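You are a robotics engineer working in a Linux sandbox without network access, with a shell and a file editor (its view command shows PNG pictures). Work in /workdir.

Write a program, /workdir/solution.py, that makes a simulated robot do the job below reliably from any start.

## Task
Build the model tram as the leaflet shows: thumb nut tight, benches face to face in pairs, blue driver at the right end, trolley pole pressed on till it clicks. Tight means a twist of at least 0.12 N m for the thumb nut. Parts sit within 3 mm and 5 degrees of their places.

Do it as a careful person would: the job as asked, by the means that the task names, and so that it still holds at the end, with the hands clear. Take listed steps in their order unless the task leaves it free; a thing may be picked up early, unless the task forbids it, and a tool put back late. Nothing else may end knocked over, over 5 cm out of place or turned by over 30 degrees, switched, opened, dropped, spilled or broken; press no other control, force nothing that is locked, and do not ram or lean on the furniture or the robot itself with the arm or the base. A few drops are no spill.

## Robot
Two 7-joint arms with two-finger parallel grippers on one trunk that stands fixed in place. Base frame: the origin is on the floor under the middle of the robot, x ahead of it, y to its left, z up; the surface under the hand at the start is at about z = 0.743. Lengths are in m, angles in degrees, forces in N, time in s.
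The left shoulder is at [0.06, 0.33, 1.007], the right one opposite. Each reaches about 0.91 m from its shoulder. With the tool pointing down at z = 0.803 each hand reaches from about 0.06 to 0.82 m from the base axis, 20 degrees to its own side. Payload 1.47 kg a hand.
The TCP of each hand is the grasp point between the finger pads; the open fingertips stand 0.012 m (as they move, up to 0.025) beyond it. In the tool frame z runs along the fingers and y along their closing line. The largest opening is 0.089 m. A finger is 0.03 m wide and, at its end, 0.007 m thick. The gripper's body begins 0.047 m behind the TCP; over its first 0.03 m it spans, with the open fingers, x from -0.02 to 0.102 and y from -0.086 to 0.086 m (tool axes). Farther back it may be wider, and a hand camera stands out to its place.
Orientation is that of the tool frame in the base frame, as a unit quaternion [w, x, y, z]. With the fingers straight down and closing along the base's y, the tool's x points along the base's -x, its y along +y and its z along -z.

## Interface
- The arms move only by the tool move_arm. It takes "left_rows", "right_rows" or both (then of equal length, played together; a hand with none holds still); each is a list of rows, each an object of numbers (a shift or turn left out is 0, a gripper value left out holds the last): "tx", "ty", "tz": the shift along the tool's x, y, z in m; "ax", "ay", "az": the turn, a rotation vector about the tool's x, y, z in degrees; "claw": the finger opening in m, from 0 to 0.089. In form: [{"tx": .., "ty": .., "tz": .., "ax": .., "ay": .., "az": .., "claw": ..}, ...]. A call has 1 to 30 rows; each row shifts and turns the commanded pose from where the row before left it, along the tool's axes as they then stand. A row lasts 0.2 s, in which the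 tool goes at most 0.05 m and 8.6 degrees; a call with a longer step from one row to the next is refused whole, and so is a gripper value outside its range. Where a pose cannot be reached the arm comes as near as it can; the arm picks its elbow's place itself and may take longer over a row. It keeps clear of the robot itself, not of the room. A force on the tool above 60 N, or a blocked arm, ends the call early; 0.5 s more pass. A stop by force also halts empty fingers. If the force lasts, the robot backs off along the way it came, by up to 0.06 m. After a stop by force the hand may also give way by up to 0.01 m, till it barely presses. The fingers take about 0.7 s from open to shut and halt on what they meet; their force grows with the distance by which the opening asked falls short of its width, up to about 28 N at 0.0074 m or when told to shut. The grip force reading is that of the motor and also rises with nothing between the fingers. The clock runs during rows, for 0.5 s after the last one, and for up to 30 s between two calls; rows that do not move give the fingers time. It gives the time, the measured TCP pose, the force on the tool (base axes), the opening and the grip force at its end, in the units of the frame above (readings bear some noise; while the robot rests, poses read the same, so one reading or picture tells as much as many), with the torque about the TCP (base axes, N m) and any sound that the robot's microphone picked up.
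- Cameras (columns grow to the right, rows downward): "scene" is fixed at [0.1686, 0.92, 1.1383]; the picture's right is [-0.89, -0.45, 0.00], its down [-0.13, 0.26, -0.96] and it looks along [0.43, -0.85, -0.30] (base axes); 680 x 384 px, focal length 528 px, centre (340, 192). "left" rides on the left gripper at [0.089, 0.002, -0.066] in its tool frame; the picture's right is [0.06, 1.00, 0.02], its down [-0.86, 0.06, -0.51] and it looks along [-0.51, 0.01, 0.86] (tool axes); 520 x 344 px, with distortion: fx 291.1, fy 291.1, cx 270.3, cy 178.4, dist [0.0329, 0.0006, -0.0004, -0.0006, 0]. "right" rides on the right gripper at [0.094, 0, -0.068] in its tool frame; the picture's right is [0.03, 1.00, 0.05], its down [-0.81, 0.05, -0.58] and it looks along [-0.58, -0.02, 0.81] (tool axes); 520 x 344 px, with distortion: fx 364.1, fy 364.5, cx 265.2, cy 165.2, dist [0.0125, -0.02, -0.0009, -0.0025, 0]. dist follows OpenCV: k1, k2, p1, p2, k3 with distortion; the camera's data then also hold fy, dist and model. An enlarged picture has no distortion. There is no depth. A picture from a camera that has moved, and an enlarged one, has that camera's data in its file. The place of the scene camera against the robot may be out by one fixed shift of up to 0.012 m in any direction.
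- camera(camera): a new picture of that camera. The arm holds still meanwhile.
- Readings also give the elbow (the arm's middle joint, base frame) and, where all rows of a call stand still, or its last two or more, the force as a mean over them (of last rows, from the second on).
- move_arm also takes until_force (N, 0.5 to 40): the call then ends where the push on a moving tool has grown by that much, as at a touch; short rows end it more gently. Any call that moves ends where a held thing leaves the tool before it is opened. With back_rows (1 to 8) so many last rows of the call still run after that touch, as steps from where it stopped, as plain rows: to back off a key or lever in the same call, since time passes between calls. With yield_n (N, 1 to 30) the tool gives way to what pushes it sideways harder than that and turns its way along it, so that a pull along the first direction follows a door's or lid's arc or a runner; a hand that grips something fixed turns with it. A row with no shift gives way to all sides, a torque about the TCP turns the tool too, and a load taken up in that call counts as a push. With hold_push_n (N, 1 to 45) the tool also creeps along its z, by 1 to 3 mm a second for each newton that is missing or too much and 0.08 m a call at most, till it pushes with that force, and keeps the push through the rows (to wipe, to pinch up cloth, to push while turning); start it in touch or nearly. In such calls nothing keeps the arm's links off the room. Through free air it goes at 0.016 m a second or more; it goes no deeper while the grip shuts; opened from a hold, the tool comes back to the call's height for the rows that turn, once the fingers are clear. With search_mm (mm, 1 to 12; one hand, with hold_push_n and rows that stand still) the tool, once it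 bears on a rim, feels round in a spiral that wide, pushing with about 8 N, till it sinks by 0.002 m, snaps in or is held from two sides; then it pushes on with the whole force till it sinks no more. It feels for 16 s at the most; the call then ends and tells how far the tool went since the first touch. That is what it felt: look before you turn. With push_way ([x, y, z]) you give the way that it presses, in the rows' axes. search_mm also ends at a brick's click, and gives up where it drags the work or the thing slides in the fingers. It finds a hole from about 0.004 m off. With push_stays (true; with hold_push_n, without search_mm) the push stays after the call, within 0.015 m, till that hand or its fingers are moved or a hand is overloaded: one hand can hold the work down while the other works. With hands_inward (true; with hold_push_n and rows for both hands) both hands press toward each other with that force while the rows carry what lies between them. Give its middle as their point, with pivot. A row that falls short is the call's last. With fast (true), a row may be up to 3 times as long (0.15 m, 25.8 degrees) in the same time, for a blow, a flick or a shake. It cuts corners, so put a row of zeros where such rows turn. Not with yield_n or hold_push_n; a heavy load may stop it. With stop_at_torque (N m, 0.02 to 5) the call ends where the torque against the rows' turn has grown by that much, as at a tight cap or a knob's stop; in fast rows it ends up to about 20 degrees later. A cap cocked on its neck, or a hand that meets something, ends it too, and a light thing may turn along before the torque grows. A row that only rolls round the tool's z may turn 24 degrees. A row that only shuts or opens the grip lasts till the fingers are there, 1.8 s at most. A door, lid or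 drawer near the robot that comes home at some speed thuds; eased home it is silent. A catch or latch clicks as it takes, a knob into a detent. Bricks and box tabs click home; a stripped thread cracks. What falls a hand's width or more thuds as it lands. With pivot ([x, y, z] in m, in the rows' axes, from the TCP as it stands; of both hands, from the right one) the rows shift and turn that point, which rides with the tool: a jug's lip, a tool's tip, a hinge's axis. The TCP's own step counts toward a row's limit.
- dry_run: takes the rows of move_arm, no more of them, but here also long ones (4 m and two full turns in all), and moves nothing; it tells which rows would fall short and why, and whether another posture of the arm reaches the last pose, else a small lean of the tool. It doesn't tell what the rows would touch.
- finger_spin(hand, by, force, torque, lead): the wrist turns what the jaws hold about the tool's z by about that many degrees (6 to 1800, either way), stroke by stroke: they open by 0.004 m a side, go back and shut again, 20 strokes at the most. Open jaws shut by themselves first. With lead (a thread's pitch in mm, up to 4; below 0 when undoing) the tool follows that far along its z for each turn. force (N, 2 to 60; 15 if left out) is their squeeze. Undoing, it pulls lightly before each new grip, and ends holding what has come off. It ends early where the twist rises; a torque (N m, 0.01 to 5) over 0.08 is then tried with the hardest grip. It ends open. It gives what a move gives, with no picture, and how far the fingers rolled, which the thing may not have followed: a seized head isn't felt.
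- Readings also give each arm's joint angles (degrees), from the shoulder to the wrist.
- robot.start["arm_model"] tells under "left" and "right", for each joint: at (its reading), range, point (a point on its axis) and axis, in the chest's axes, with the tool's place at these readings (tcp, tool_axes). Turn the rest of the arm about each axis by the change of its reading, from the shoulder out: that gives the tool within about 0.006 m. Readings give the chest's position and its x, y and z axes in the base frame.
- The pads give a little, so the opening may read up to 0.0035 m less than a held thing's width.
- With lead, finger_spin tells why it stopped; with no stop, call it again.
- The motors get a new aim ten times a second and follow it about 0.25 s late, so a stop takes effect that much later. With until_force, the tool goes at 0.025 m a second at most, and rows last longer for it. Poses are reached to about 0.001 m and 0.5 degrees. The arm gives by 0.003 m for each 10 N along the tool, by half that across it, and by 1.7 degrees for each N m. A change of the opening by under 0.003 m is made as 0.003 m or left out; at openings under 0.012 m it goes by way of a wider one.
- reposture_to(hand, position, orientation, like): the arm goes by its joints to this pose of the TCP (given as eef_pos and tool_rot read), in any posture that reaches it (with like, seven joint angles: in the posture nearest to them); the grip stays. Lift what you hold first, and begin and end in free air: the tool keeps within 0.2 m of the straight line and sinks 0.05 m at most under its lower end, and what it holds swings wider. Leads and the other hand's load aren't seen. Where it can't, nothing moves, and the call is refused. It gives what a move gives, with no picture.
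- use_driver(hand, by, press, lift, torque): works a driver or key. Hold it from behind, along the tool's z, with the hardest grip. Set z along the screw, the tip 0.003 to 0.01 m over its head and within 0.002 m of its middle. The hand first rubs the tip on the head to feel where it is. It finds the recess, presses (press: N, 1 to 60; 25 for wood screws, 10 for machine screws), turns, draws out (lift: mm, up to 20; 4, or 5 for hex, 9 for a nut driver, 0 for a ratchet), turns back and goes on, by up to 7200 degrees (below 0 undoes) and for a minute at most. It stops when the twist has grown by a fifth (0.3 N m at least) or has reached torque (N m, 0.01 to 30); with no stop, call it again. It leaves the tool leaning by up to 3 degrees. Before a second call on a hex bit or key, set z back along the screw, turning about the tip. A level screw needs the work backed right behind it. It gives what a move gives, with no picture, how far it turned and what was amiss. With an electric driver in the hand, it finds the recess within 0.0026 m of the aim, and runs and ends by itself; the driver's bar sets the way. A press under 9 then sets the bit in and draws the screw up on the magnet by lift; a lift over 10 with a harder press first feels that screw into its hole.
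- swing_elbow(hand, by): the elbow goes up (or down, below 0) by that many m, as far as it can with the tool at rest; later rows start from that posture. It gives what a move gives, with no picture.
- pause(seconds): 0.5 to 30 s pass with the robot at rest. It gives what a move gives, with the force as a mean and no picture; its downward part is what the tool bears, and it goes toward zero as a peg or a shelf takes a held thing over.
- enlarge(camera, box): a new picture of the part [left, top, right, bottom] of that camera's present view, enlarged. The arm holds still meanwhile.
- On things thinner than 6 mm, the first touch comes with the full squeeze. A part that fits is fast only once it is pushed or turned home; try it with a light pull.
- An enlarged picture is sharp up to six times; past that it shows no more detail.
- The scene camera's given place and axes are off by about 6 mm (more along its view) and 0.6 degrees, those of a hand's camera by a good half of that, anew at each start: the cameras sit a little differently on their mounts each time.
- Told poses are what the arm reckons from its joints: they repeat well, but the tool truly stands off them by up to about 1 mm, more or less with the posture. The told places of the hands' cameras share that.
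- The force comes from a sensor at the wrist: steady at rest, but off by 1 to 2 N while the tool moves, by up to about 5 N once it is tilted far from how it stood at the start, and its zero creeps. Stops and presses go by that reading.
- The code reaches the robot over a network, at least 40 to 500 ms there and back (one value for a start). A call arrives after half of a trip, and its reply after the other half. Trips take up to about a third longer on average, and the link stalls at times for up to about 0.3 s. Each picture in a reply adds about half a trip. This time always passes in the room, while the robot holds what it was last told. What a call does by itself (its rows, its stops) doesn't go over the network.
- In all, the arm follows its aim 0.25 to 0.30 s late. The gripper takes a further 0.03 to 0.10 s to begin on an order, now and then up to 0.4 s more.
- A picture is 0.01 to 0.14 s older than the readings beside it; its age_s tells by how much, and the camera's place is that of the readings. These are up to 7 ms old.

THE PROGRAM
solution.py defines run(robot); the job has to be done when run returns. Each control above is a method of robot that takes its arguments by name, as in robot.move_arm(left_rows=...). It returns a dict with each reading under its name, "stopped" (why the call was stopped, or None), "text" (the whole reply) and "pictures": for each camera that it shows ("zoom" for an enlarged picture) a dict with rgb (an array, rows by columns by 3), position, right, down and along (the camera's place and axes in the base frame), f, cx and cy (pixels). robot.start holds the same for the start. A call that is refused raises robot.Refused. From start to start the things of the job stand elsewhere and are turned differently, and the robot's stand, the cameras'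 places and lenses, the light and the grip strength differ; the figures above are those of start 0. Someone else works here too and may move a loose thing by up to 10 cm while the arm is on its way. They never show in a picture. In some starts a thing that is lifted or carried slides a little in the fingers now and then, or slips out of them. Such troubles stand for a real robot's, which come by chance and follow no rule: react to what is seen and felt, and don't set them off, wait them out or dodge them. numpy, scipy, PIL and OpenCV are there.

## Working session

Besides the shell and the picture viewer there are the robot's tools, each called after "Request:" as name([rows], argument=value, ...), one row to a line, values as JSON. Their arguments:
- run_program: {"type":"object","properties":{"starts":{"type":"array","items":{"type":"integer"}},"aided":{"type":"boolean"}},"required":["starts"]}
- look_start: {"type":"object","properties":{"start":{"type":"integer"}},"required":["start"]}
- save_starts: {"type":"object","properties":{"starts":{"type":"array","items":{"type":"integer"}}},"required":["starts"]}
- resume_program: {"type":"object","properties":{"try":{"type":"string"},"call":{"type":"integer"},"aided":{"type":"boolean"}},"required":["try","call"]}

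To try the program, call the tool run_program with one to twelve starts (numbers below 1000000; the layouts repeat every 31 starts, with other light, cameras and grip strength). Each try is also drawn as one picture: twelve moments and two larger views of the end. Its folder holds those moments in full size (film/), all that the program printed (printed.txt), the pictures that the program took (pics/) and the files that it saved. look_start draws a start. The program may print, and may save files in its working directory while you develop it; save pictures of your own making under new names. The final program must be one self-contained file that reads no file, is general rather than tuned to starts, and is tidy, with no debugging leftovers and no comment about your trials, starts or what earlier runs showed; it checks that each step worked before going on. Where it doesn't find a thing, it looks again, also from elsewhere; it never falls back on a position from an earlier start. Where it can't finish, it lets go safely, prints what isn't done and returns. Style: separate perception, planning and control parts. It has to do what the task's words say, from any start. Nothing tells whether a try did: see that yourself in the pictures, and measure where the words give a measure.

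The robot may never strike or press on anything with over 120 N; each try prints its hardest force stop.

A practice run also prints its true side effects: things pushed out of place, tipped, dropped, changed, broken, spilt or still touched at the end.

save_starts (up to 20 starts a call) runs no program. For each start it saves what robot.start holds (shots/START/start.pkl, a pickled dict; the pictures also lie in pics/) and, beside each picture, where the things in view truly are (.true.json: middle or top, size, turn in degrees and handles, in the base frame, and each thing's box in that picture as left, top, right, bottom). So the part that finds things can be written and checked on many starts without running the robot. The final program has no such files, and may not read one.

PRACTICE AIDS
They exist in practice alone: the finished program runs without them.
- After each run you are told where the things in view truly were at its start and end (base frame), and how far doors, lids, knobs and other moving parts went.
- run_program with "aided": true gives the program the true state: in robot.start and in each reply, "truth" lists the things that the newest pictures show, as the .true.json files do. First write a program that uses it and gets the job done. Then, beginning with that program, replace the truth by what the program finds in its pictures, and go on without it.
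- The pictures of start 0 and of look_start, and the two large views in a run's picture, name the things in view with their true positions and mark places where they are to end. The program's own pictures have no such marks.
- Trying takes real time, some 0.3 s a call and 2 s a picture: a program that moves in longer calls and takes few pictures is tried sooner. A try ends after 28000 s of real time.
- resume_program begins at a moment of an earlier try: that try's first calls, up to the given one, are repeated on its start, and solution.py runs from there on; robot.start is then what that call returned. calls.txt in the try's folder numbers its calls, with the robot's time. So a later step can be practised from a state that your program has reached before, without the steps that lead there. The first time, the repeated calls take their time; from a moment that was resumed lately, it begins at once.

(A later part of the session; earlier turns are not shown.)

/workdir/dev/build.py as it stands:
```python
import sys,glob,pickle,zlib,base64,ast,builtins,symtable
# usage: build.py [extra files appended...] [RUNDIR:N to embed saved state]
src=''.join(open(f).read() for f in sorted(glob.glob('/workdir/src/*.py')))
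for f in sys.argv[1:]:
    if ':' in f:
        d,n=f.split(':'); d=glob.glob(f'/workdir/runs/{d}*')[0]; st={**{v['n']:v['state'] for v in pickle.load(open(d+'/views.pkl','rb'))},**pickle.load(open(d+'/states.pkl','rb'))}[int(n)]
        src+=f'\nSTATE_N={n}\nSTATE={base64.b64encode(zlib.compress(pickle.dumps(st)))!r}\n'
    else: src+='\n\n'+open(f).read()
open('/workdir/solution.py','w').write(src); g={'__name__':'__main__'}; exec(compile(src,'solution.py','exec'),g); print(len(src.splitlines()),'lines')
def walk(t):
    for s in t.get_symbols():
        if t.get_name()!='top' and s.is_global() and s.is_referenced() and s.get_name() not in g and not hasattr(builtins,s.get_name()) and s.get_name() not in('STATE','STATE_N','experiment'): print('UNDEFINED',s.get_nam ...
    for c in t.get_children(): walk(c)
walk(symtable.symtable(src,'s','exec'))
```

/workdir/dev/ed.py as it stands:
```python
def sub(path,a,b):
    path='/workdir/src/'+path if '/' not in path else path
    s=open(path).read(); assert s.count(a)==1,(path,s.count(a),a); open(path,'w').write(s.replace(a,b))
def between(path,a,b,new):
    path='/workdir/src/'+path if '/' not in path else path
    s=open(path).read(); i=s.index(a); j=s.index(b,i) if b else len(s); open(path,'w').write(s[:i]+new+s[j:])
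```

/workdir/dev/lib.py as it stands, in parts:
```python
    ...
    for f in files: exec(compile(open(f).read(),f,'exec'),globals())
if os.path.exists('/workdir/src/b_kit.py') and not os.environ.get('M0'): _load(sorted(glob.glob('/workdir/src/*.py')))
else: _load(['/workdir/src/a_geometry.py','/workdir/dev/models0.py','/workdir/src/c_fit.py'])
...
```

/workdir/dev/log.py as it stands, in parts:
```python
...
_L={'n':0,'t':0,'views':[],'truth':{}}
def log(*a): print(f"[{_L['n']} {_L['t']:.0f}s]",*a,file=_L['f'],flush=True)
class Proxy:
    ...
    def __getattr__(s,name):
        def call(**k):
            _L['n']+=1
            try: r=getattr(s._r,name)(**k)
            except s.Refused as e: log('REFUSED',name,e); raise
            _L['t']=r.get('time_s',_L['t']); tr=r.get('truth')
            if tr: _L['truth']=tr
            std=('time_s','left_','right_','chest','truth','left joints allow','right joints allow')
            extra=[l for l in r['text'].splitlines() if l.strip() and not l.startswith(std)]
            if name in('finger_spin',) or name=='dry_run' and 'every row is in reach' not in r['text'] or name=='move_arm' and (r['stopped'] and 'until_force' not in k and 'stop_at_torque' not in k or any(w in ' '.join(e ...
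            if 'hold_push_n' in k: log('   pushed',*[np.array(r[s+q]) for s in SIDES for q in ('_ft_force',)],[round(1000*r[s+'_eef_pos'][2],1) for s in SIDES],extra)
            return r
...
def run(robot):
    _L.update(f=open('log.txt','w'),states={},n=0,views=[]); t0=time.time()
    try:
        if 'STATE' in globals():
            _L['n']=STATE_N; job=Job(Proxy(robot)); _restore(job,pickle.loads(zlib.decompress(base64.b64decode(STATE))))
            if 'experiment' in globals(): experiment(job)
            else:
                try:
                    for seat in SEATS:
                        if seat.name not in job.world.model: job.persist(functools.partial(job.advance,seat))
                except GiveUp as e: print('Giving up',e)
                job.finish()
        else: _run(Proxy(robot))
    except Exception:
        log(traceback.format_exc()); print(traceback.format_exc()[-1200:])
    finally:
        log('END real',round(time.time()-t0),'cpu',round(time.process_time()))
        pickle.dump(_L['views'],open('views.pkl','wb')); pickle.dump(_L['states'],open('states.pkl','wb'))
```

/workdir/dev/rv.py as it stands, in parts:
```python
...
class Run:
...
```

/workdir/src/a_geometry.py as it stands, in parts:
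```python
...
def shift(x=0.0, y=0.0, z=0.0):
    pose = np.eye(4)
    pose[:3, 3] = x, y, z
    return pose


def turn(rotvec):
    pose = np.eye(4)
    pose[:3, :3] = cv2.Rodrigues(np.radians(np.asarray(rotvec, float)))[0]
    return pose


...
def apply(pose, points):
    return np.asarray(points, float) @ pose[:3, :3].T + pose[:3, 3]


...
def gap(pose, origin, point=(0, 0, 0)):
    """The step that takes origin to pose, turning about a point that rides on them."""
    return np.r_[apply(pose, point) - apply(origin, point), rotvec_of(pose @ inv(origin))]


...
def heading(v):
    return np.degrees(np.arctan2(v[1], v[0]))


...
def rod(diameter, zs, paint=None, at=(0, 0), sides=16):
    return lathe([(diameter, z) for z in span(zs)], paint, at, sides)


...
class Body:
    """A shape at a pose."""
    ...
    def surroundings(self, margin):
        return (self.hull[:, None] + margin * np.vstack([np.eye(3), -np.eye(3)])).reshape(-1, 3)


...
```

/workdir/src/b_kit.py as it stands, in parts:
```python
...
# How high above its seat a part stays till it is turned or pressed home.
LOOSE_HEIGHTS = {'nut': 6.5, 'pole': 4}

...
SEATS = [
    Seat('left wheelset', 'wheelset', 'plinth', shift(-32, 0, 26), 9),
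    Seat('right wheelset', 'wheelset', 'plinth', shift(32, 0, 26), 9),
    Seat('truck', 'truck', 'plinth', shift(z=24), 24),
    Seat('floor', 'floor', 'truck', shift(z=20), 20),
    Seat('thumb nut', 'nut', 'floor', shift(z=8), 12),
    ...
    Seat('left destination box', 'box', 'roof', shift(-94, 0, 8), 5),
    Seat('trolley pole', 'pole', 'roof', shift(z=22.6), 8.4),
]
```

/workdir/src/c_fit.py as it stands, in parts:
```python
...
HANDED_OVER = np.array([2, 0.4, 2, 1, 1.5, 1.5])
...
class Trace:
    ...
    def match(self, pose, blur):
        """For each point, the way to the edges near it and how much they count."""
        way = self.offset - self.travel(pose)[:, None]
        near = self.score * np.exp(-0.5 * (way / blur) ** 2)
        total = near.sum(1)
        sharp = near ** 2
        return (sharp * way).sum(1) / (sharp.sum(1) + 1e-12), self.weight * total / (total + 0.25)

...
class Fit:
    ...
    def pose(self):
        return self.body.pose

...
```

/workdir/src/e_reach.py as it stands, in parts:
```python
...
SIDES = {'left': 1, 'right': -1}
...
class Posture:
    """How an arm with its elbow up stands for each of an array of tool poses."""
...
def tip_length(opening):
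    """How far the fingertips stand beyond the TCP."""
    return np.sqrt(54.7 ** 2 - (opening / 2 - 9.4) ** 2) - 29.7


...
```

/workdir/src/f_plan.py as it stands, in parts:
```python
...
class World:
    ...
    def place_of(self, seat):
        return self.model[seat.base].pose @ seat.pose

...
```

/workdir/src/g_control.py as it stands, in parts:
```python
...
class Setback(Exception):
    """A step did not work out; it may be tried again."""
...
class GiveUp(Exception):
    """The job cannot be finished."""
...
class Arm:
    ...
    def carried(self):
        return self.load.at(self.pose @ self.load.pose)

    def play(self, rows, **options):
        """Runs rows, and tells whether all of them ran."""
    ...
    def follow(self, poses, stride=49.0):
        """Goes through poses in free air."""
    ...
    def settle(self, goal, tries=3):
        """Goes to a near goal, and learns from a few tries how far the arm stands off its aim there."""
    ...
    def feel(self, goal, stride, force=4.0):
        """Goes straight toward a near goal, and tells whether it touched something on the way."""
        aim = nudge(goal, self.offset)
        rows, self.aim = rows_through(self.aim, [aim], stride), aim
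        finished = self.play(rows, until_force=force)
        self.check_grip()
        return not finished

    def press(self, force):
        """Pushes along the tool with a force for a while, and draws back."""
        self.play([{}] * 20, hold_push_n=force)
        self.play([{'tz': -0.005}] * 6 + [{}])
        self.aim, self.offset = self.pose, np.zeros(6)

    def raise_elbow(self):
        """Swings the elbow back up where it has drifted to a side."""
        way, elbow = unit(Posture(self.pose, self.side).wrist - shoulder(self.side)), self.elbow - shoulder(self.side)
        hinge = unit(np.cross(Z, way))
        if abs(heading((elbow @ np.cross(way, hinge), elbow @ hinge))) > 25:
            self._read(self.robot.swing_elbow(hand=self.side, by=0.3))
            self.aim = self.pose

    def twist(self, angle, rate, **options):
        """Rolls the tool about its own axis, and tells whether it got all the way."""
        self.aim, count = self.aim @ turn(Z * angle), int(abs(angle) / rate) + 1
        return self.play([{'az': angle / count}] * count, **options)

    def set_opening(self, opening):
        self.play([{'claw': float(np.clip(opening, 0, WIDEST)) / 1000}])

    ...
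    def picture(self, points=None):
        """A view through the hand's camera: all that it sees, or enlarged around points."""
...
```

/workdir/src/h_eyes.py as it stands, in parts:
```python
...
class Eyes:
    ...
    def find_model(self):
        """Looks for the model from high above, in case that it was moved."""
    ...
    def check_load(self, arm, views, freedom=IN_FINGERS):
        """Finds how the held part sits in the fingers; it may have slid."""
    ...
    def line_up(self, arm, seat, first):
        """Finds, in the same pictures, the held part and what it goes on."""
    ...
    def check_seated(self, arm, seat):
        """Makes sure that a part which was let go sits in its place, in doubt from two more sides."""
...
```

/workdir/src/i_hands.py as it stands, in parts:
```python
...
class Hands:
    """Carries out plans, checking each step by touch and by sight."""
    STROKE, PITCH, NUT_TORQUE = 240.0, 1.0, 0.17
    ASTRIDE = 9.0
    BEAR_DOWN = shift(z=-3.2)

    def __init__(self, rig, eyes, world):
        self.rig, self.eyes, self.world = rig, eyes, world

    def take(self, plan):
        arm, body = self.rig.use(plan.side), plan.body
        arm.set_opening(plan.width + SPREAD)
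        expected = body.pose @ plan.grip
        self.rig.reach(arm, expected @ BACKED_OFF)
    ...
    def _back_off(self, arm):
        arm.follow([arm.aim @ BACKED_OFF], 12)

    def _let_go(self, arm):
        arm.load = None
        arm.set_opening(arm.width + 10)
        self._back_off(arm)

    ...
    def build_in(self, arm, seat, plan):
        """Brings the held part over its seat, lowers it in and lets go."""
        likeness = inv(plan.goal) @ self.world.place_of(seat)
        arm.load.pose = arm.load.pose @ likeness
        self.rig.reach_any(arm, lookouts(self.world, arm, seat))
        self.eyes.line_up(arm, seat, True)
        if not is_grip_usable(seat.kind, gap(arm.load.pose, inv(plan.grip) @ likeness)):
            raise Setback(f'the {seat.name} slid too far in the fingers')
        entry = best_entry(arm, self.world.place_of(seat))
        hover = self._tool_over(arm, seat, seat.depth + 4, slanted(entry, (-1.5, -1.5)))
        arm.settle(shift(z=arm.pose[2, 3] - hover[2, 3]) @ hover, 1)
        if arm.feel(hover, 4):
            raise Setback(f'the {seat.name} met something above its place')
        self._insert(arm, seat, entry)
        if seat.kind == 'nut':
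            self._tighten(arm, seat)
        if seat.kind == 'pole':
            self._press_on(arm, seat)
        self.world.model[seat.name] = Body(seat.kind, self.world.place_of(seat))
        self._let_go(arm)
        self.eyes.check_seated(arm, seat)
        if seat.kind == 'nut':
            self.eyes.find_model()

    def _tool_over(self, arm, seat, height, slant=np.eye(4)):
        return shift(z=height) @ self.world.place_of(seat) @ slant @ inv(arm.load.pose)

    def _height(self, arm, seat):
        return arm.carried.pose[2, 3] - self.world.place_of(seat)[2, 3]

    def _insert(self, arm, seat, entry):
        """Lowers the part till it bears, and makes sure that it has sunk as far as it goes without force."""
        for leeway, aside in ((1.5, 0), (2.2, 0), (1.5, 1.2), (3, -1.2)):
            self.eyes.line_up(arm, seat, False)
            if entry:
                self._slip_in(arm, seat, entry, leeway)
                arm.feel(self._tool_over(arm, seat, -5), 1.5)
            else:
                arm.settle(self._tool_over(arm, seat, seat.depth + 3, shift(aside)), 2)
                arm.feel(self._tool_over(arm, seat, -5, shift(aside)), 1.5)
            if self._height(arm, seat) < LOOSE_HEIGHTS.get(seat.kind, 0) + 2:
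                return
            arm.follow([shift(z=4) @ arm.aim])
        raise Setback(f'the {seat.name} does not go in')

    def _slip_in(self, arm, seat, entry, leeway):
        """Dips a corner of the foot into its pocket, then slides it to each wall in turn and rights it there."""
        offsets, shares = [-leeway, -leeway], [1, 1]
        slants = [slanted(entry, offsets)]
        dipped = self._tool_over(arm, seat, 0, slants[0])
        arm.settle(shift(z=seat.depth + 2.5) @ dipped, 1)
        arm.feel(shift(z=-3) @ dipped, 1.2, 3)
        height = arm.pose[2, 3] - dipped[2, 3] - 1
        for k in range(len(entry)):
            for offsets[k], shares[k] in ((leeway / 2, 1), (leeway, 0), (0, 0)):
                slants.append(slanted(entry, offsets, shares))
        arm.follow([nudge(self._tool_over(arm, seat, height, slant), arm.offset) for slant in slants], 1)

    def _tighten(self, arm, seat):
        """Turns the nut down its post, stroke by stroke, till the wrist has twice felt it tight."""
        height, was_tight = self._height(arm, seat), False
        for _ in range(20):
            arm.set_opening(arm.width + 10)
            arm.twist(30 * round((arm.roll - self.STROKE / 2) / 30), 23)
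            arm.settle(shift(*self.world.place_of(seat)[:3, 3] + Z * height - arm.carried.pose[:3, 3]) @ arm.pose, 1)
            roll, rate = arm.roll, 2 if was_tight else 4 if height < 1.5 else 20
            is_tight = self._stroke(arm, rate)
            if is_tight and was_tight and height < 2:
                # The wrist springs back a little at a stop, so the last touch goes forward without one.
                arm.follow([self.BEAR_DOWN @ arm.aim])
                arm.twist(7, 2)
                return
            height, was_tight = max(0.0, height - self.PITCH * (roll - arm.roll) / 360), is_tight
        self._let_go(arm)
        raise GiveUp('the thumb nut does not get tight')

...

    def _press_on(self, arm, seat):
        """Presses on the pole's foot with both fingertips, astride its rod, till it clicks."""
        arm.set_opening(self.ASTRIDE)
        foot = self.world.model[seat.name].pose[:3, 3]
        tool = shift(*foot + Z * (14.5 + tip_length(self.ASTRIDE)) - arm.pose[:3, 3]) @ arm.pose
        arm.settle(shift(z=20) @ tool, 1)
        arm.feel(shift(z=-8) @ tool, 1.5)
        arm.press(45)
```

```bash
cd /workdir; grep -v "settled\|felt" runs/032*/log.txt | sed 's/ T \[[^]]*\]//; s/  */ /g; s/trolley pole//' | cut -c1-200
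```

```text
[709 0s] fit check_load pole q=0.82 n=458 [-0.65 -0.66 -0.15 -0.32 -0.06 -0.06]
[709 0s] fit check_load pole q=0.82 n=460 [-0.65 -0.67 -0.15 -0.21 -0.06 0.04]
[711 0s] fit check_load pole q=0.81 n=533 [-0.18 0.05 0.17 0.01 -0.08 -0.02]
[711 0s] fit check_load pole q=0.82 n=533 [-0.33 0.05 0.34 -0.04 0.04 -0.05]
[711 0s] fit line_up roof q=0.81 n=582 [ 0.67 0.71 1.01 0. 0. -0.03]
[714 1303s] fit check_load pole q=0.84 n=607 [-0.07 0.3 -0.18 -0.05 0.17 0.08]
[714 1303s] fit check_load pole q=0.84 n=605 [ 0.07 0.3 -0.33 -0.1 0.13 0.06]
[714 1303s] fit line_up roof q=0.82 n=497 [-0.14 0.51 0.07 -0. 0. 0.04]
[716 1307s] ASIDE (1.6, 0)
[716 1307s] HEIGHT  11.26 F [ 0.2 -0.3 -0.4] off [ 1.55 -0.25 11.26]
[717 1309s] HEIGHT  7.55 F [-0.5 0.8 7.4] off [2.59 0.51 7.55]
[720 1313s] ASIDE (0, 1.6)
[720 1313s] HEIGHT  12.06 F [ 0.3 -0.1 -0.4] off [ 0.12 1.73 12.06]
[721 1315s] HEIGHT  7.63 F [-1.3 0.1 7.3] off [0.34 2.55 7.63]
[724 1319s] ASIDE (-1.6, 0)
[724 1319s] HEIGHT  11.16 F [ 0.3 -0.1 -0.5] off [-1.76 0.54 11.16]
[725 1322s] HEIGHT  7.53 F [-0.1 -0.3 7.2] off [-0.62 1.13 7.53]
[728 1326s] ASIDE (0, -1.6)
[728 1326s] HEIGHT  11.66 F [ 0.1 -0.4 -0.7] off [ 0.47 -1.21 11.66]
[729 1328s] HEIGHT  1.06 F [ 0.9 -0.4 0. ] off [ 0.04 -1.16 1.06]
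[732 1332s] ASIDE (1, 0)
[732 1332s] HEIGHT  11.26 F [ 0.1 -0.3 -0.4] off [ 1.46 0.28 11.26]
[733 1334s] HEIGHT  7.66 F [-0.6 1. 7.6] off [1.52 1.19 7.66]
[736 1338s] ASIDE (0, 1)
[736 1338s] HEIGHT  11.46 F [ 0.3 -0.4 -0.5] off [-0.2 1.13 11.46]
[737 1340s] HEIGHT  6.94 F [-0.6 -0.4 6.2] off [0.44 1.75 6.94]
[740 1344s] ASIDE (-1, 0)
[740 1344s] HEIGHT  11.76 F [ 0.3 -0.3 -0.4] off [-1.15 0.56 11.76]
[741 1346s] HEIGHT  1.66 F [ 0.2 -0.1 -0.4] off [-0.79 0.29 1.66]
[744 1350s] ASIDE (0, -1)
[744 1350s] HEIGHT  11.56 F [ 0.3 -0.3 -0.5] off [ 0.45 -1.14 11.56]
[745 1352s] HEIGHT  7.75 F [-0.4 0.2 6.8] off [ 0.85 -0.04 7.75]
[748 1354s] fit check_load pole q=0.84 n=583 [ 0.16 -0.23 0.08 -0.01 -0.05 0.01]
[748 1354s] fit check_load pole q=0.84 n=579 [ 0.1 -0.23 0.14 -0.04 -0.02 -0.01]
[748 1354s] fit line_up roof q=0.81 n=474 [ 0.33 0.31 -0.01 0. 0. -0.07]
[751 1359s] HEIGHT  6.57 F [ 0.1 -0.2 -0.3] off [0.05 0.36 6.57]
[754 1362s] fit _is_seated roof q=0.84 n=345 [-0.09 -1.05 0.68 -0. 0. -0.1 ]
[754 1362s] fit <genexpr> pole q=0.44 n=360 [-0.58 0.94 0.29 -0. -0. 1.82]
[754 1362s] fit <genexpr> pole q=0.86 n=362 [-2.67 0.27 0.33 -0.78 -0.74 6.6 ]
[769 1391s] fit _is_seated roof q=0.82 n=711 [ 1.83 0.15 1.16 -0. 0. 0.18]
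[769 1391s] fit <genexpr> pole q=0.36 n=891 [-1.31 0.73 0.01 0. -0. 2.27]
[769 1391s] fit <genexpr> pole q=0.77 n=902 [-2.99 -0.02 1.11 0.94 0.67 7.17]
[769 1391s] fit check_seated pole q=0.76 n=904 [-2.99 -0.02 1.16 0.89 0.82 7.28]
[769 1391s] note pole [614. 6. 896.] -71 [-0.02 -0.01 1. ]
[769 1391s] Traceback (most recent call last):
 File "solution.py", line 2442, in run
 if 'experiment' in globals(): experiment(job)
 ~~~~~~~~~~^^^^^
 File "solution.py", line 2468, in experiment
 w.model[seat.name]=Body('pole',w.place_of(seat)); H._let_go(arm); E.check_seated(arm,seat); log('clicked',arm.clicked)
 ~~~~~~~~~~~~~~^^^^^^^^^^
 File "solution.py", line 2025, in check_seated
 raise Lost(f'the {seat.name} does not sit in its place', seat.kind, part.middle)
<run_path>.Lost: the  does not sit in its place

[769 1391s] END real 112 cpu 4
```

```bash
cd /workdir/dev && python3 - <<'E'
from ed import *
between('i_hands.py','        self._insert(arm, seat, entry)\n','    def _tool_over','''        self._insert(arm, seat, entry)
        if seat.kind == 'nut':
            self._tighten(arm, seat)
        elif seat.kind == 'pole':
            self._press_on(arm, seat)
        else:
            self._let_go(arm)
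        self.world.model[seat.name] = Body(seat.kind, self.world.place_of(seat))
        self.eyes.check_seated(arm, seat)

''')
between('i_hands.py','    def _insert(','    def _slip_in','''    def _insert(self, arm, seat, entry):
        """Lowers the part till it bears, at slightly different spots till it sinks as far as it goes without force."""
        for attempt, (x, y) in enumerate(self.PECKS[:6] if entry else self.PECKS):
            if entry or attempt % 5 == 0:
                self.eyes.line_up(arm, seat, False)
            if entry:
                self._slip_in(arm, seat, entry, (1.5, 2.2, 3)[attempt % 3])
                arm.feel(self._tool_over(arm, seat, -5), 1.5)
            else:
                arm.settle(self._tool_over(arm, seat, seat.depth + 3, shift(x, y)), 2)
                arm.feel(self._tool_over(arm, seat, -5, shift(x, y)), 1.5)
            if self._height(arm, seat) < LOOSE_HEIGHTS.get(seat.kind, 0) + 2:
                return
            arm.follow([shift(z=4) @ arm.aim])
        raise Setback(f'the {seat.name} does not go in')

''')
sub('i_hands.py',"    ASTRIDE = 9.0\n","    ASTRIDE = 9.0\n    PECKS = [0.45 * np.sqrt(k) * apply(turn(Z * 137.5 * k), X)[:2] for k in range(20)]\n")
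sub('i_hands.py',"""                arm.twist(7, 2)
                return
""","""                arm.twist(7, 2)
                return self._let_go(arm)
""")
between('i_hands.py','    def _press_on(',None,'''    def _press_on(self, arm, seat):
        """Presses the pole till it clicks: in the grip, and if that slips, with the fingertips astride its rod."""
        foot = self.world.place_of(seat)[:3, 3]
        on_top = shift(*foot + Z * (14.5 + tip_length(self.ASTRIDE)) - arm.pose[:3, 3]) @ arm.pose
        for force in (12, 22, 32):
            if not arm.clicked:
                arm.press(force)
        self._let_go(arm)
        for force in (30, 45, 45):
            if arm.clicked:
                break
            arm.set_opening(self.ASTRIDE)
            arm.settle(shift(z=20) @ on_top, 1)
            arm.feel(shift(z=-8) @ on_top, 1.5)
            arm.press(force)
            self._back_off(arm)
            arm.set_opening(arm.width + 10)
        if not arm.clicked:
            raise GiveUp('the trolley pole does not click')
''')
sub('i_hands.py',"        likeness = inv(plan.goal)","        arm.clicked = False\n        likeness = inv(plan.goal)")
sub('b_kit.py',"'pole': 4}","'pole': 1.5}")
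between('g_control.py','    def press(self','    def raise_elbow','''    def press(self, force):
        """Pushes along the tool with a force for a while."""
        self.play([{}] * 15, hold_push_n=force)
        self.aim, self.offset = self.pose, np.zeros(6)

''')
E
cat > e3.py <<'E'
def experiment(job):
    w=job.world; seat=SEATS[-1]; arm=job.rig.arms['left']; H=job.hands; E=job.eyes
    E.check_load(arm,[arm.picture(arm.carried.surroundings(5))],HANDED_OVER)
    E.line_up(arm,seat,True)
    arm.settle(H._tool_over(arm,seat,14),1); H._insert(arm,seat,())
    old=arm.press
    def press(f):
        if arm.load and f>12: return
        old(3 if arm.load else 45); log('after',arm.pose[:3,3],arm.force,arm.opening); arm.play([{}]*5); log('still',arm.pose[:3,3],arm.force,arm.clicked)
    arm.press=press
    H._press_on(arm,seat); log('clicked',arm.clicked,gap(arm.pose,arm.aim))
    w.model[seat.name]=Body('pole',w.place_of(seat)); E.check_seated(arm,seat)
E
cd ..; python3 dev/build.py dev/log.py dev/e3.py 029_start7:706
```

```text
2483 lines
```

Request:
resume_program(try="029_start7", call=706, aided=true)

```text
start 7: the program ran to its end; ended at 1338 s after 25 calls; force stops 0; side effects: none; picture: runs/033_start7/film.png
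truly, at the start (base frame, m): cobbled plinth middle [0.623, -0.021, 0.78], turned -79.0 degrees; wheelset middle [0.61, -0.36, 0.759], turned 125.0 degrees; wheelset middle [0.425, -0.472, 0.759], turned -81.0 degrees; tram truck middle [0.483, 0.136, 0.761], turned -18.0 degrees; tram floor middle [0.462, -0.069, 0.752], turned 80.0 degrees; tram bench middle [0.442, 0.234, 0.763], turned 89.0 degrees; tram bench middle [0.601, -0.266, 0.763], turned -142.0 degrees; tram bench middle [0.48, -0.342, 0.763], turned 11.0 degrees; tram bench middle [0.445, 0.514, 0.763], turned -92.0 degrees; driver figure middle [0.663, -0.269, 0.768], turned -105.0 degrees; passenger figure middle [0.539, -0.187, 0.768], turned -116.0 degrees; tram side middle [0.52, 0.32, 0.78], turned -72.0 degrees; tram side middle [0.562, 0.334, 0.78], turned 108.0 degrees; tram cab middle [0.439, -0.375, 0.776], turned -61.0 degrees; tram cab middle [0.571, -0.525, 0.776], turned -117.0 degrees; tram roof middle [0.772, 0.347, 0.764], turned 81.0 degrees
truly, at the end (base frame, m): cobbled plinth middle [0.621, -0.02, 0.78], turned -78.0 degrees; tram floor middle [0.621, -0.021, 0.796], turned 102.0 degrees; passenger figure middle [0.607, 0.052, 0.815], turned -91.0 degrees; tram cab middle [0.602, 0.073, 0.823], turned 102.0 degrees; tram roof middle [0.622, -0.021, 0.861], turned -78.0 degrees; destination box middle [0.602, 0.071, 0.862], turned 102.0 degrees; trolley pole middle [0.616, 0.004, 0.893], turned -76.0 degrees; tram leaflet middle [0.938, 0.007, 0.874], turned -94.0 degrees; pole rest middle [0.722, -0.3, 0.756], turned -80.0 degrees; wall holder middle [0.541, 0.327, 0.753], turned -72.0 degrees
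Traceback (most recent call last):
  File "solution.py", line 2454, in run
    if 'experiment' in globals(): experiment(job)
                                  ~~~~~~~~~~^^^^^
  File "solution.py", line 2479, in experiment
    H._press_on(arm,seat); log('clicked',arm.clicked,gap(arm.pose,arm.aim))
    ~~~~~~~~~~~^^^^^^^^^^
  File "solution.py", line 2230, in _press_on
    self._back_off(arm)
    ~~~~~~~~~~~~~~^^^^^
  File "solution.py", line 2085, in _back_off
    arm.follow([arm.aim @ BACKED_OFF], 12)
    ~~~~~~~~~~^^^^^^^^^^^^^^^^^^^^^^^^^^^^
  File "solution.py", line 1714, in follow
    raise Setback(f'the {self.side} arm fell short')
<run_path>.Setback: the left arm fell short
```

```bash
cd /workdir; grep -v "settled\|felt\|check_load" runs/033*/log.txt | sed 's/ T \[[^]]*\]//; s/  */ /g; s/trolley pole//' | cut -c1-260
```

```text
[711 0s] fit line_up roof q=0.81 n=582 [ 0.65 0.8 1.05 0. 0. -0.04]
[714 1304s] fit line_up roof q=0.79 n=503 [ 0.12 -0.56 0.14 -0. -0. 0.1 ]
[717 1309s] HEIGHT  6.77 F [ 0. 0.1 -0.2] off [0.28 0.55 6.77]
[721 1316s] HEIGHT  0.96 F [ 0.2 -0.2 0.5] off [-0.08 0.53 0.96]
[722 1319s] pushed [-0.2 -0.1 2.7] [-1.4 0.6 0.6] [897.2, 976.7] []
[722 1319s] after [622.5 -25.1 897.2] [-0.2 -0.1 2.7] 24.0
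[723 1321s] still [622.6 -25.4 897.2] [ 0.1 -0.4 2.5] False
[729 1334s] < move_arm heard: snap
[729 1334s] pushed [-13.2 10.2 45.4] [-1.5 0.5 0.6] [906.7, 977.4] ['heard: snap']
[729 1334s] after [623.3 -21.8 906.7] [-13.2 10.2 45.4] 9.6
[730 1336s] still [623.4 -22.1 906.7] [-13.1 9.8 45.1] True
[731 1338s] Traceback (most recent call last):
 File "solution.py", line 2454, in run
 if 'experiment' in globals(): experiment(job)
 ~~~~~~~~~~^^^^^
 File "solution.py", line 2479, in experiment
 H._press_on(arm,seat); log('clicked',arm.clicked,gap(arm.pose,arm.aim))
 ~~~~~~~~~~~^^^^^^^^^^
 File "solution.py", line 2230, in _press_on
 self._back_off(arm)
 ~~~~~~~~~~~~~~^^^^^
 File "solution.py", line 2085, in _back_off
 arm.follow([arm.aim @ BACKED_OFF], 12)
 ~~~~~~~~~~^^^^^^^^^^^^^^^^^^^^^^^^^^^^
 File "solution.py", line 1714, in follow
 raise Setback(f'the {self.side} arm fell short')
<run_path>.Setback: the left arm fell short

[731 1338s] END real 54 cpu 1
```

```bash
cd /workdir/dev && python3 - <<'E'
from ed import *
between('g_control.py','    def press(self','    def raise_elbow','''    def press_till_click(self, forces):
        """Pushes along the tool with one force after the other till a click is heard, and eases off."""
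        for force in forces:
            if not self.clicked:
                self.play([{}] * 15, hold_push_n=force)
        self.play([{}] * 15, hold_push_n=1)
        self.aim, self.offset = self.pose, np.zeros(6)

''')
between('i_hands.py','        for force in (12, 22, 32):',None,'''        arm.press_till_click((10, 17, 24))
        self._let_go(arm)
        for _ in range(2):
            if arm.clicked:
                return
            arm.set_opening(self.ASTRIDE)
            arm.settle(shift(z=20) @ on_top, 2)
            arm.feel(shift(z=-8) @ on_top, 1.5)
            arm.press_till_click((24, 31, 38, 45, 45))
            self._back_off(arm)
            arm.set_opening(arm.width + 10)
        if not arm.clicked:
            raise GiveUp('the trolley pole does not click')
''')
sub('i_hands.py','''        self.eyes.check_seated(arm, seat)

    def _tool_over''','''        if seat.kind == 'nut':
            self.eyes.find_model()
        else:
            self.eyes.check_seated(arm, seat)

    def _tool_over''')
sub('/workdir/dev/log.py',"log('   pushed',*[np.array(r[s+q]) for s in SIDES for q in ('_ft_force',)],[round(1000*r[s+'_eef_pos'][2],1) for s in SIDES],extra)","log('   < pushed',k['hold_push_n'],*[(r[s+'_ft_force'],r[s+'_eef_pos'][2]) for s in SIDES if s+'_rows' in k])")
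sub('/workdir/dev/log.py',"            if tr: _L['truth']=tr\n","            if tr: _L['truth']=tr; _L['truths'].append((_L['n'],tr))\n")
sub('/workdir/dev/log.py',"n=0,views=[]);","n=0,views=[],truths=[]);")
E
cat > sl.py <<'E'
# very short log: one line for each plan
import sys,glob,re
for d in sorted(glob.glob(f'/workdir/runs/{sys.argv[1]}*')):
    out=[]; cur=''
    for l in open(d+'/log.txt'):
        m=re.match(r'\[(\d+) (\d+)s\] +(.*)',l)
        if not m: out.append(l.rstrip()[:150]); continue
        n,t,s=m.groups(); s=re.sub(' +',' ',s)
        if s.startswith('PLAN'):
            k=re.search(r'(left|right) (\w+) \[',s); lean=re.search(r'lean (\d+)',s)[1]
            out.append(f" |{n} {k[1][0].upper()}:{k[2]}"+('' if s.endswith('seat') else '-hand' if s.endswith('handover') else f'-mv{lean}'))
        elif s.startswith('HEIGHT'): out.append(' '+re.search(r' (-?\d+\.\d)\d F',s)[1])
        elif s.startswith('< pushed'): out.append(' p'+s.split()[2])
        elif s.startswith('< dry_run'): out.append(' ~')
        elif s.startswith(('SETBACK','END','REFUSED','<','Traceback')): out.append(f'\n  [{n} {t}s] {s[:130]}\n')
    print(d.split('/')[-1],''.join(out).replace('\n\n','\n'))
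E
cd ..; python3 dev/build.py dev/log.py
```

```text
2470 lines
```

Request:
run_program(starts=[3,4,5,6], aided=true)

```text
start 3: the program ran to its end; ended at 1421 s after 797 calls; force stops 0; side effects: none; picture: runs/034_start3/film.png
truly, at the start (base frame, m): cobbled plinth middle [0.716, 0.036, 0.764], turned -84.0 degrees; wheelset middle [0.706, 0.231, 0.743], turned 75.0 degrees; wheelset middle [0.603, -0.321, 0.743], turned 116.0 degrees; tram truck middle [0.411, 0.339, 0.745], turned -54.0 degrees; tram floor middle [0.488, 0.104, 0.736], turned 93.0 degrees; tram bench middle [0.398, -0.141, 0.746], turned 9.0 degrees; tram bench middle [0.399, -0.036, 0.746], turned -87.0 degrees; tram bench middle [0.548, -0.381, 0.746], turned 82.0 degrees; tram bench middle [0.44, -0.288, 0.746], turned 68.0 degrees; driver figure middle [0.447, -0.168, 0.751], turned -50.0 degrees; passenger figure middle [0.535, -0.045, 0.751], turned -173.0 degrees; tram side middle [0.519, 0.35, 0.764], turned -69.0 degrees; tram side middle [0.56, 0.366, 0.764], turned 111.0 degrees; tram cab middle [0.499, -0.252, 0.76], turned -141.0 degrees; tram cab middle [0.431, -0.234, 0.76], turned -120.0 degrees; tram roof middle [0.674, 0.401, 0.747], turned 84.0 degrees
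truly, at the end (base frame, m): cobbled plinth middle [0.485, 0.139, 0.764], turned -70.0 degrees; wheelset middle [0.497, 0.109, 0.76], turned -70.0 degrees; tram truck middle [0.484, 0.139, 0.769], turned 110.0 degrees; tram floor middle [0.484, 0.139, 0.78], turned -70.0 degrees; tram bench middle [0.503, 0.088, 0.793], turned 110.0 degrees; passenger figure middle [0.459, 0.208, 0.798], turned -78.0 degrees; tram side middle [0.504, 0.145, 0.807], turned 110.0 degrees; tram side middle [0.465, 0.132, 0.807], turned -70.0 degrees; tram cab middle [0.453, 0.229, 0.807], turned 110.0 degrees; tram roof middle [0.484, 0.139, 0.844], turned -70.0 degrees; destination box middle [0.453, 0.228, 0.845], turned -71.0 degrees; destination box middle [0.516, 0.051, 0.845], turned 110.0 degrees; thumb nut middle [0.485, 0.139, 0.79], turned 119.0 degrees; trolley pole middle [0.476, 0.164, 0.876], turned -70.0 degrees; wheel rest middle [0.375, 0.498, 0.736], turned -69.0 degrees; wall holder middle [0.539, 0.358, 0.736], turned -70.0 degrees
Setback: the fingers met something on their way to the plinth
The tram is built.

start 4: the program ran to its end; ended at 1260 s after 803 calls; force stops 0; side effects: pressed on wr wall west with the arm or base; picture: runs/034_start4/film.png
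truly, at the start (base frame, m): cobbled plinth middle [0.609, -0.002, 0.772], turned 78.0 degrees; wheelset middle [0.758, 0.323, 0.751], turned 158.0 degrees; wheelset middle [0.481, -0.238, 0.751], turned 98.0 degrees; tram truck middle [0.428, 0.285, 0.753], turned -99.0 degrees; tram floor middle [0.41, 0.018, 0.744], turned -90.0 degrees; tram bench middle [0.371, -0.391, 0.754], turned -167.0 degrees; tram bench middle [0.486, -0.074, 0.754], turned -1.0 degrees; tram bench middle [0.614, -0.362, 0.754], turned -112.0 degrees; tram bench middle [0.478, -0.412, 0.754], turned 168.0 degrees; driver figure middle [0.436, -0.196, 0.76], turned 121.0 degrees; passenger figure middle [0.554, 0.479, 0.76], turned 165.0 degrees; tram side middle [0.531, 0.309, 0.772], turned -97.0 degrees; tram side middle [0.575, 0.304, 0.772], turned 83.0 degrees; tram cab middle [0.524, -0.315, 0.768], turned 173.0 degrees; tram cab middle [0.681, -0.192, 0.768], turned 55.0 degrees; tram roof middle [0.666, 0.43, 0.755], turned -69.0 degrees
truly, at the end (base frame, m): cobbled plinth middle [0.605, -0.005, 0.772], turned 78.0 degrees; wheelset middle [0.613, 0.025, 0.768], turned -103.0 degrees; tram truck middle [0.605, -0.006, 0.777], turned -103.0 degrees; tram floor middle [0.605, -0.006, 0.788], turned 77.0 degrees; tram bench middle [0.611, 0.018, 0.801], turned 77.0 degrees; tram side middle [0.626, -0.01, 0.815], turned 77.0 degrees; tram side middle [0.585, -0.001, 0.815], turned -103.0 degrees; tram cab middle [0.628, 0.087, 0.815], turned 77.0 degrees; tram cab middle [0.584, -0.098, 0.815], turned -103.0 degrees; tram roof middle [0.606, -0.006, 0.852], turned -103.0 degrees; destination box middle [0.585, -0.098, 0.853], turned 77.0 degrees; destination box middle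 [0.628, 0.085, 0.853], turned 77.0 degrees; thumb nut middle [0.605, -0.005, 0.798], turned -97.0 degrees; trolley pole middle [0.6, -0.032, 0.885], turned 77.0 degrees; wheel rest middle [0.458, 0.415, 0.744], turned -96.0 degrees; wall holder middle [0.553, 0.306, 0.744], turned -97.0 degrees
The tram is built.

start 5: the program ran to its end; ended at 1089 s after 649 calls; force stops 1, the hardest at 75 N; side effects: none; picture: runs/034_start5/film.png
truly, at the start (base frame, m): cobbled plinth middle [0.622, 0.175, 0.766], turned 16.0 degrees; wheelset middle [0.563, -0.242, 0.745], turned -34.0 degrees; wheelset middle [0.368, 0.369, 0.745], turned 51.0 degrees; tram truck middle [0.614, 0.349, 0.747], turned 143.0 degrees; tram floor middle [0.435, 0.317, 0.738], turned -102.0 degrees; tram bench middle [0.505, 0.048, 0.748], turned 38.0 degrees; tram bench middle [0.469, -0.072, 0.748], turned -99.0 degrees; tram bench middle [0.406, -0.106, 0.748], turned 158.0 degrees; tram bench middle [0.8, -0.073, 0.748], turned -26.0 degrees; driver figure middle [0.486, -0.124, 0.753], turned 92.0 degrees; passenger figure middle [0.681, -0.251, 0.753], turned 93.0 degrees; tram side middle [0.556, 0.509, 0.766], turned -97.0 degrees; tram side middle [0.6, 0.504, 0.766], turned 83.0 degrees; tram cab middle [0.616, -0.031, 0.762], turned 88.0 degrees; tram cab middle [0.459, -0.264, 0.762], turned 111.0 degrees; tram roof middle [0.583, 0.663, 0.749], turned 6.0 degrees
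truly, at the end (base frame, m): cobbled plinth middle [0.619, 0.175, 0.766], turned 16.0 degrees; wheelset middle [0.588, 0.165, 0.762], turned 16.0 degrees; tram truck middle [0.619, 0.175, 0.771], turned -164.0 degrees; tram floor middle [0.619, 0.175, 0.782], turned -164.0 degrees; tram bench middle [0.567, 0.16, 0.795], turned 16.0 degrees; tram bench middle [0.642, 0.182, 0.795], turned 16.0 degrees; tram bench middle [0.595, 0.169, 0.795], turned -164.0 degrees; tram bench middle [0.671, 0.191, 0.795], turned -164.0 degrees; driver figure middle [0.69, 0.196, 0.8], turned 105.0 degrees; passenger figure middle [0.547, 0.154, 0.8], turned -86.0 degrees; tram side middle [0.556, 0.509, 0.766], turned -97.0 degrees; tram side middle [0.625, 0.156, 0.809], turned 16.0 degrees; tram cab middle [0.616, -0.031, 0.762], turned 88.0 degrees; tram cab middle [0.459, -0.264, 0.762], turned 111.0 degrees; tram roof middle [0.583, 0.663, 0.749], turned 6.0 degrees; destination box middle [0.573, 0.244, 0.742], turned -77.0 degrees
Setback: the right arm was stopped: stopped in row 11 (left hand): the force on the tool passed its limit at 75 N (the readings are from after the stop) (hand on the other arm); the commanded pose is now the measured one
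Setback: the nut lies a little differently
Giving up: no side can be found
Not done: far side, right cab, left cab, roof, right destination box, left destination box, trolley pole

start 6: the program ran to its end; ended at 1273 s after 798 calls; force stops 0; side effects: none; picture: runs/034_start6/film.png
truly, at the start (base frame, m): cobbled plinth middle [0.671, 0.017, 0.779], turned 129.0 degrees; wheelset middle [0.553, -0.327, 0.758], turned 141.0 degrees; wheelset middle [0.466, -0.238, 0.758], turned -96.0 degrees; tram truck middle [0.486, 0.225, 0.76], turned -45.0 degrees; tram floor middle [0.453, 0.041, 0.751], turned -96.0 degrees; tram bench middle [0.551, -0.418, 0.761], turned 98.0 degrees; tram bench middle [0.613, 0.443, 0.761], turned 123.0 degrees; tram bench middle [0.521, -0.279, 0.761], turned -100.0 degrees; tram bench middle [0.441, -0.186, 0.761], turned -87.0 degrees; driver figure middle [0.686, -0.25, 0.766], turned -170.0 degrees; passenger figure middle [0.403, -0.264, 0.766], turned 9.0 degrees; tram side middle [0.599, 0.271, 0.779], turned -89.0 degrees; tram side middle [0.643, 0.272, 0.779], turned 91.0 degrees; tram cab middle [0.562, -0.208, 0.775], turned -32.0 degrees; tram cab middle [0.5, -0.368, 0.775], turned -26.0 degrees; tram roof middle [0.734, 0.31, 0.762], turned -91.0 degrees
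truly, at the end (base frame, m): cobbled plinth middle [0.579, -0.022, 0.779], turned 83.0 degrees; tram truck middle [0.578, -0.023, 0.784], turned 83.0 degrees; tram floor middle [0.579, -0.023, 0.795], turned -97.0 degrees; tram bench middle [0.572, -0.076, 0.808], turned 83.0 degrees; tram bench middle [0.582, 0.001, 0.808], turned 83.0 degrees; tram bench middle [0.586, 0.03, 0.808], turned -98.0 degrees; tram side middle [0.557, -0.021, 0.822], turned -97.0 degrees; tram side middle [0.6, -0.026, 0.822], turned 83.0 degrees; tram cab middle [0.567, -0.118, 0.822], turned -97.0 degrees; tram cab middle [0.591, 0.072, 0.822], turned 83.0 degrees; tram roof middle [0.579, -0.024, 0.859], turned -97.0 degrees; destination box middle [0.592, 0.07, 0.86], turned 83.0 degrees; destination box middle [0.885, 0.232, 0.755], turned 114.0 degrees; trolley pole middle [0.666, -0.383, 0.754], turned -59.0 degrees; wheel rest middle [0.497, 0.353, 0.751], turned -81.0 degrees; wall holder middle [0.62, 0.272, 0.751], turned -89.0 degrees
Giving up: no box can be reached
Not done: left destination box, trolley pole
```

```bash
cd /workdir; python3 dev/sl.py 034
```

```text
034_start3  |114 L:nut-mv0 |130 R:floor-mv0 |148 R:plinth-mv15
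  [156 276s] SETBACK the fingers met something on their way to the plinth 1
 |162 R:plinth-mv15 |181 R:wheelset 0.9 |204 L:wheelset-mv15 |222 L:wheelset 1.1 |245 L:truck -0.7 |267 R:floor 0.0 |290 L:nut 6.3 6.3 |388 R:bench 0.2 |415 R:bench 0.3 |439 L:bench 0.8 |465 R:bench -0.2 |491 L:driver 0.3 |518 L:passenger 0.2 |551 L:side 0.0 |574 L:side -0.0 |596 L:cab -0.0 |620 R:cab -0.4 |647 L:roof -0.1 |671 L:box -0.9 |695 L:box -0.8 |729 L:pole-mv9 |748 R:pole-hand
  [791 1409s] < move_arm heard: snap | stopped in row 11 (left hand): the force on the tool changed by as much as was asked; the commanded pose 
 0.5 p1
  [797 1421s] END real 1480 cpu 71

034_start4 
  [103 165s] < move_arm the right forearm leant on something, up to 39 N | hardest press of base, trunk or arm so far: 39 N
  [112 175s] < move_arm the right forearm leant on something, up to 36 N | hardest press of base, trunk or arm so far: 52 N | stops so far: 2 |
 |117 R:wheelset 1.0 |140 L:wheelset 0.5 |167 L:truck -0.9 |189 L:floor -0.8 |211 L:nut 11.2 11.2 12.1 6.1 6.1 |324 R:bench 0.3 |348 R:bench 0.2 |373 L:bench 0.4
  [422 660s] < move_arm the right forearm leant on something, up to 57 N | hardest press of base, trunk or arm so far: 57 N | stops so far: 2
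  [426 666s] < move_arm the right forearm leant on something, up to 27 N | hardest press of base, trunk or arm so far: 78 N | stops so far: 4 |
 |452 R:bench 0.6 |476 L:driver -0.0 |504 L:passenger -0.4 |540 L:side -0.3 |563 L:side -0.4 |585 R:cab 0.5 |612 R:cab-mv0 |629 R:cab -0.0 |654 L:roof 0.1 |678 R:box -0.5 |704 R:box -0.7 |737 R:pole-mv37 |754 L:pole-hand
  [796 1248s] < move_arm heard: snap | hardest press of base, trunk or arm so far: 78 N | stops so far: 4 | stopped in row 11 (right hand): the 
 0.3 p1
  [803 1260s] END real 1317 cpu 66

034_start5  ~
  [40 64s] < move_arm stops so far: 1, the hardest at 75 N | stopped in row 11 (left hand): the force on the tool passed its limit at 75 N (t
  [40 64s] SETBACK the right arm was stopped: stopped in row 11 (left hand): the force on the tool passed its limit at 75 N (the readings are
 |152 L:wheelset 1.1 |175 R:wheelset-mv0 |193 L:wheelset 0.5 |218 L:truck -0.3 |239 L:floor 3.9 -0.4 |264 R:nut-mv0
  [270 434s] SETBACK the nut lies a little differently 1
 |270 R:nut-mv0 |287 L:nut 5.9 5.9 |386 L:bench 0.8 |410 L:bench 0.5 |434 L:bench 0.0 |458 R:bench-mv30 |476 L:bench 0.6 |503 L:driver 3.4 -0.3 |534 R:passenger -0.1 |567 L:side -0.0
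  [642 1079s] < move_arm the right forearm leant on something, up to 26 N | stops so far: 1, the hardest at 75 N
  [646 1085s] < move_arm the right forearm leant on something, up to 23 N | stops so far: 1, the hardest at 75 N
  [649 1089s] END real 1049 cpu 63

034_start6  |120 L:plinth-mv0 |136 R:wheelset-mv0 |154 R:wheelset 1.4 |177 R:wheelset-mv0 |193 R:wheelset 1.4 |217 L:truck 25.6 25.2 26.2 2.4 26.2 26.0 2.1 26.0 2.2 26.0 26.0 2.2 26.2 25.6 26.2 25.9 2.1 25.9 25.9 1.8 |332 L:floor 20.7 21.4 21.3 1.7 |369 R:nut 6.5 6.5 |466 L:bench 0.1 |493 R:bench 1.2 |519 R:bench 0.8 |543 R:bench 1.9 |568 R:driver 1.5 |593 R:passenger 1.8 |630 L:side 0.6 |653 L:side -0.4 |676 R:cab 0.3 |702 R:cab 0.5 |727 L:roof-mv0 |747 L:roof 1.0 |768 R:box -0.5
  [798 1273s] END real 1327 cpu 70
```

```bash
cd /workdir; for s in 3 4 5 6; do grep -h "TABLE\|CAL" runs/034_start$s/log.txt | sed 's/  */ /g' | cut -c1-140; echo; done; grep -h "<" runs/034_start5/log.txt | head -2 | cut -c1-460; cd dev; python3 - <<'E'
from rv import *
for r,lo,hi in (('034_start4',95,116),('034_start5',0,45)):
    R=Run(r); last=None
    for n,d in R.meta.items():
        s=(d['side'],*d['tool'][:3,3].round())
        if lo<=n<=hi and s!=last: P=Posture(d['tool'],d['side']); print(n,d['tag'],d['side'],d['tool'][:3,3].round(),d['tool'][:3,2],round(heading(d['tool'][:,0])),P.wrist.round())
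        last=s
E
```

```text
[26 51s] TABLE 7.0 [359.58 44.15] [ 0. -585.14] [736.4 701.67] [881.62 257.04 870.5 ]
[46 81s] CAL right 731.9 [ 1.12 -0.23 -4.46 -0.28 -0.07 -0.15]
[67 113s] CAL left 731.67 [ 0.81 -2.99 -4.31 0.01 -0.23 0.2 ]
[67 113s] TABLE 7.0 [354.66 43.55] [ 0. -592.54] [758.14 712.21] [868.44 56.97 859.29]

[27 49s] TABLE -4.0 [337.18 -23.58] [ 0. -597.53] [755.31 706.14] [932.29 18.09 870.5 ]
[46 75s] CAL right 739.96 [-3.09 -1.31 2.83 0.19 0.49 0.05]
[68 107s] CAL left 739.86 [-2.56 -3.14 -0.58 -0.09 -0.37 0.11]
[68 107s] TABLE -4.0 [339.01 -23.71] [ 0. -597.01] [761.71 709.35] [906.46 -31.83 867.41]

[24 43s] TABLE 4.0 [365.4 25.55] [ 0. -501.29] [748.44 800.11] [906.42 257.54 870.5 ]
[63 105s] TABLE 4.0 [366.06 25.6 ] [ 0. -500.94] [743.93 796.52] [907.49 261.94 870.5 ]
[84 134s] CAL right 734.13 [ 2.04 -0.73 -1.39 0.08 0.11 0.11]
[104 164s] CAL left 733.7 [1.06 0.13 1.8 0.01 0.27 0.26]
[104 164s] TABLE 4.0 [361.73 25.29] [ 0. -503.38] [753.75 805.48] [909.09 262.19 861.41]

[26 48s] TABLE -5.0 [379.97 -33.24] [ 0. -647.1] [766.32 671.86] [942.17 -29.59 870.5 ]
[45 75s] CAL right 746.79 [-0.28 -5.61 0.99 0.4 0.52 0.04]
[65 103s] CAL left 747.09 [-0.89 -2.28 -3.29 -0.45 -0.12 -0.13]
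[65 103s] TABLE -4.5 [383.04 -30.15] [ 0. -641.56] [759.06 668.49] [940.68 -27.17 874.44]

[28 50s]    < dry_run right hand would fall short: row 6 (row 6: the arm would meet the other arm; short by 0.012 m and 2.0 degrees; no clear posture reaches the last pose from here; it does with the tool turned by [13.0, -6.0, 4.0] degrees about the base axes)
[40 64s]    < move_arm stops so far: 1, the hardest at 75 N | stopped in row 11 (left hand): the force on the tool passed its limit at 75 N (the readings are from after the stop) (hand on the other arm); the commanded pose is now the measured one
95 scan right [ 527. -100. 1125.] [ 0.29 -0.26 -0.92] -95 [ 398.  -83. 1348.]
104 scan right [ 480. -290. 1112.] [ 0.27  0.36 -0.89] 98 [ 341. -360. 1319.]
6 get_bearings left [ 492.  145. 1099.] [ 0.28  0.26 -0.92] 94 [ 363.  129. 1322.]
9 get_bearings left [ 525.  252. 1116.] [ 0.27 -0.37 -0.89] -96 [ 385.  331. 1319.]
12 get_bearings left [ 533.  350. 1090.] [ 0.29 -0.09 -0.95] -91 [ 388.  360. 1304.]
18 get_bearings right [ 537. -117. 1122.] [ 0.29 -0.26 -0.92] -95 [ 407.  -99. 1344.]
21 get_bearings right [ 476. -280. 1106.] [ 0.27  0.37 -0.89] 97 [ 337. -354. 1312.]
24 get_bearings right [ 481. -377. 1088.] [ 0.29  0.09 -0.95] 91 [ 337. -380. 1303.]
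27 _calibrate right [342. 338. 854.] [ 0.64 -0.03 -0.77] -13 [ 190.  270. 1052.]
31 _calibrate right [334. 337. 946.] [ 0.54 -0.   -0.84] -12 [ 197.  262. 1152.]
34 _calibrate right [364. 281. 863.] [ 0.38  0.32 -0.87] 40 [ 277.  129. 1053.]
37 _calibrate right [301. 336. 929.] [ 0.51  0.05 -0.86] 83 [ 179.  247. 1138.]
```

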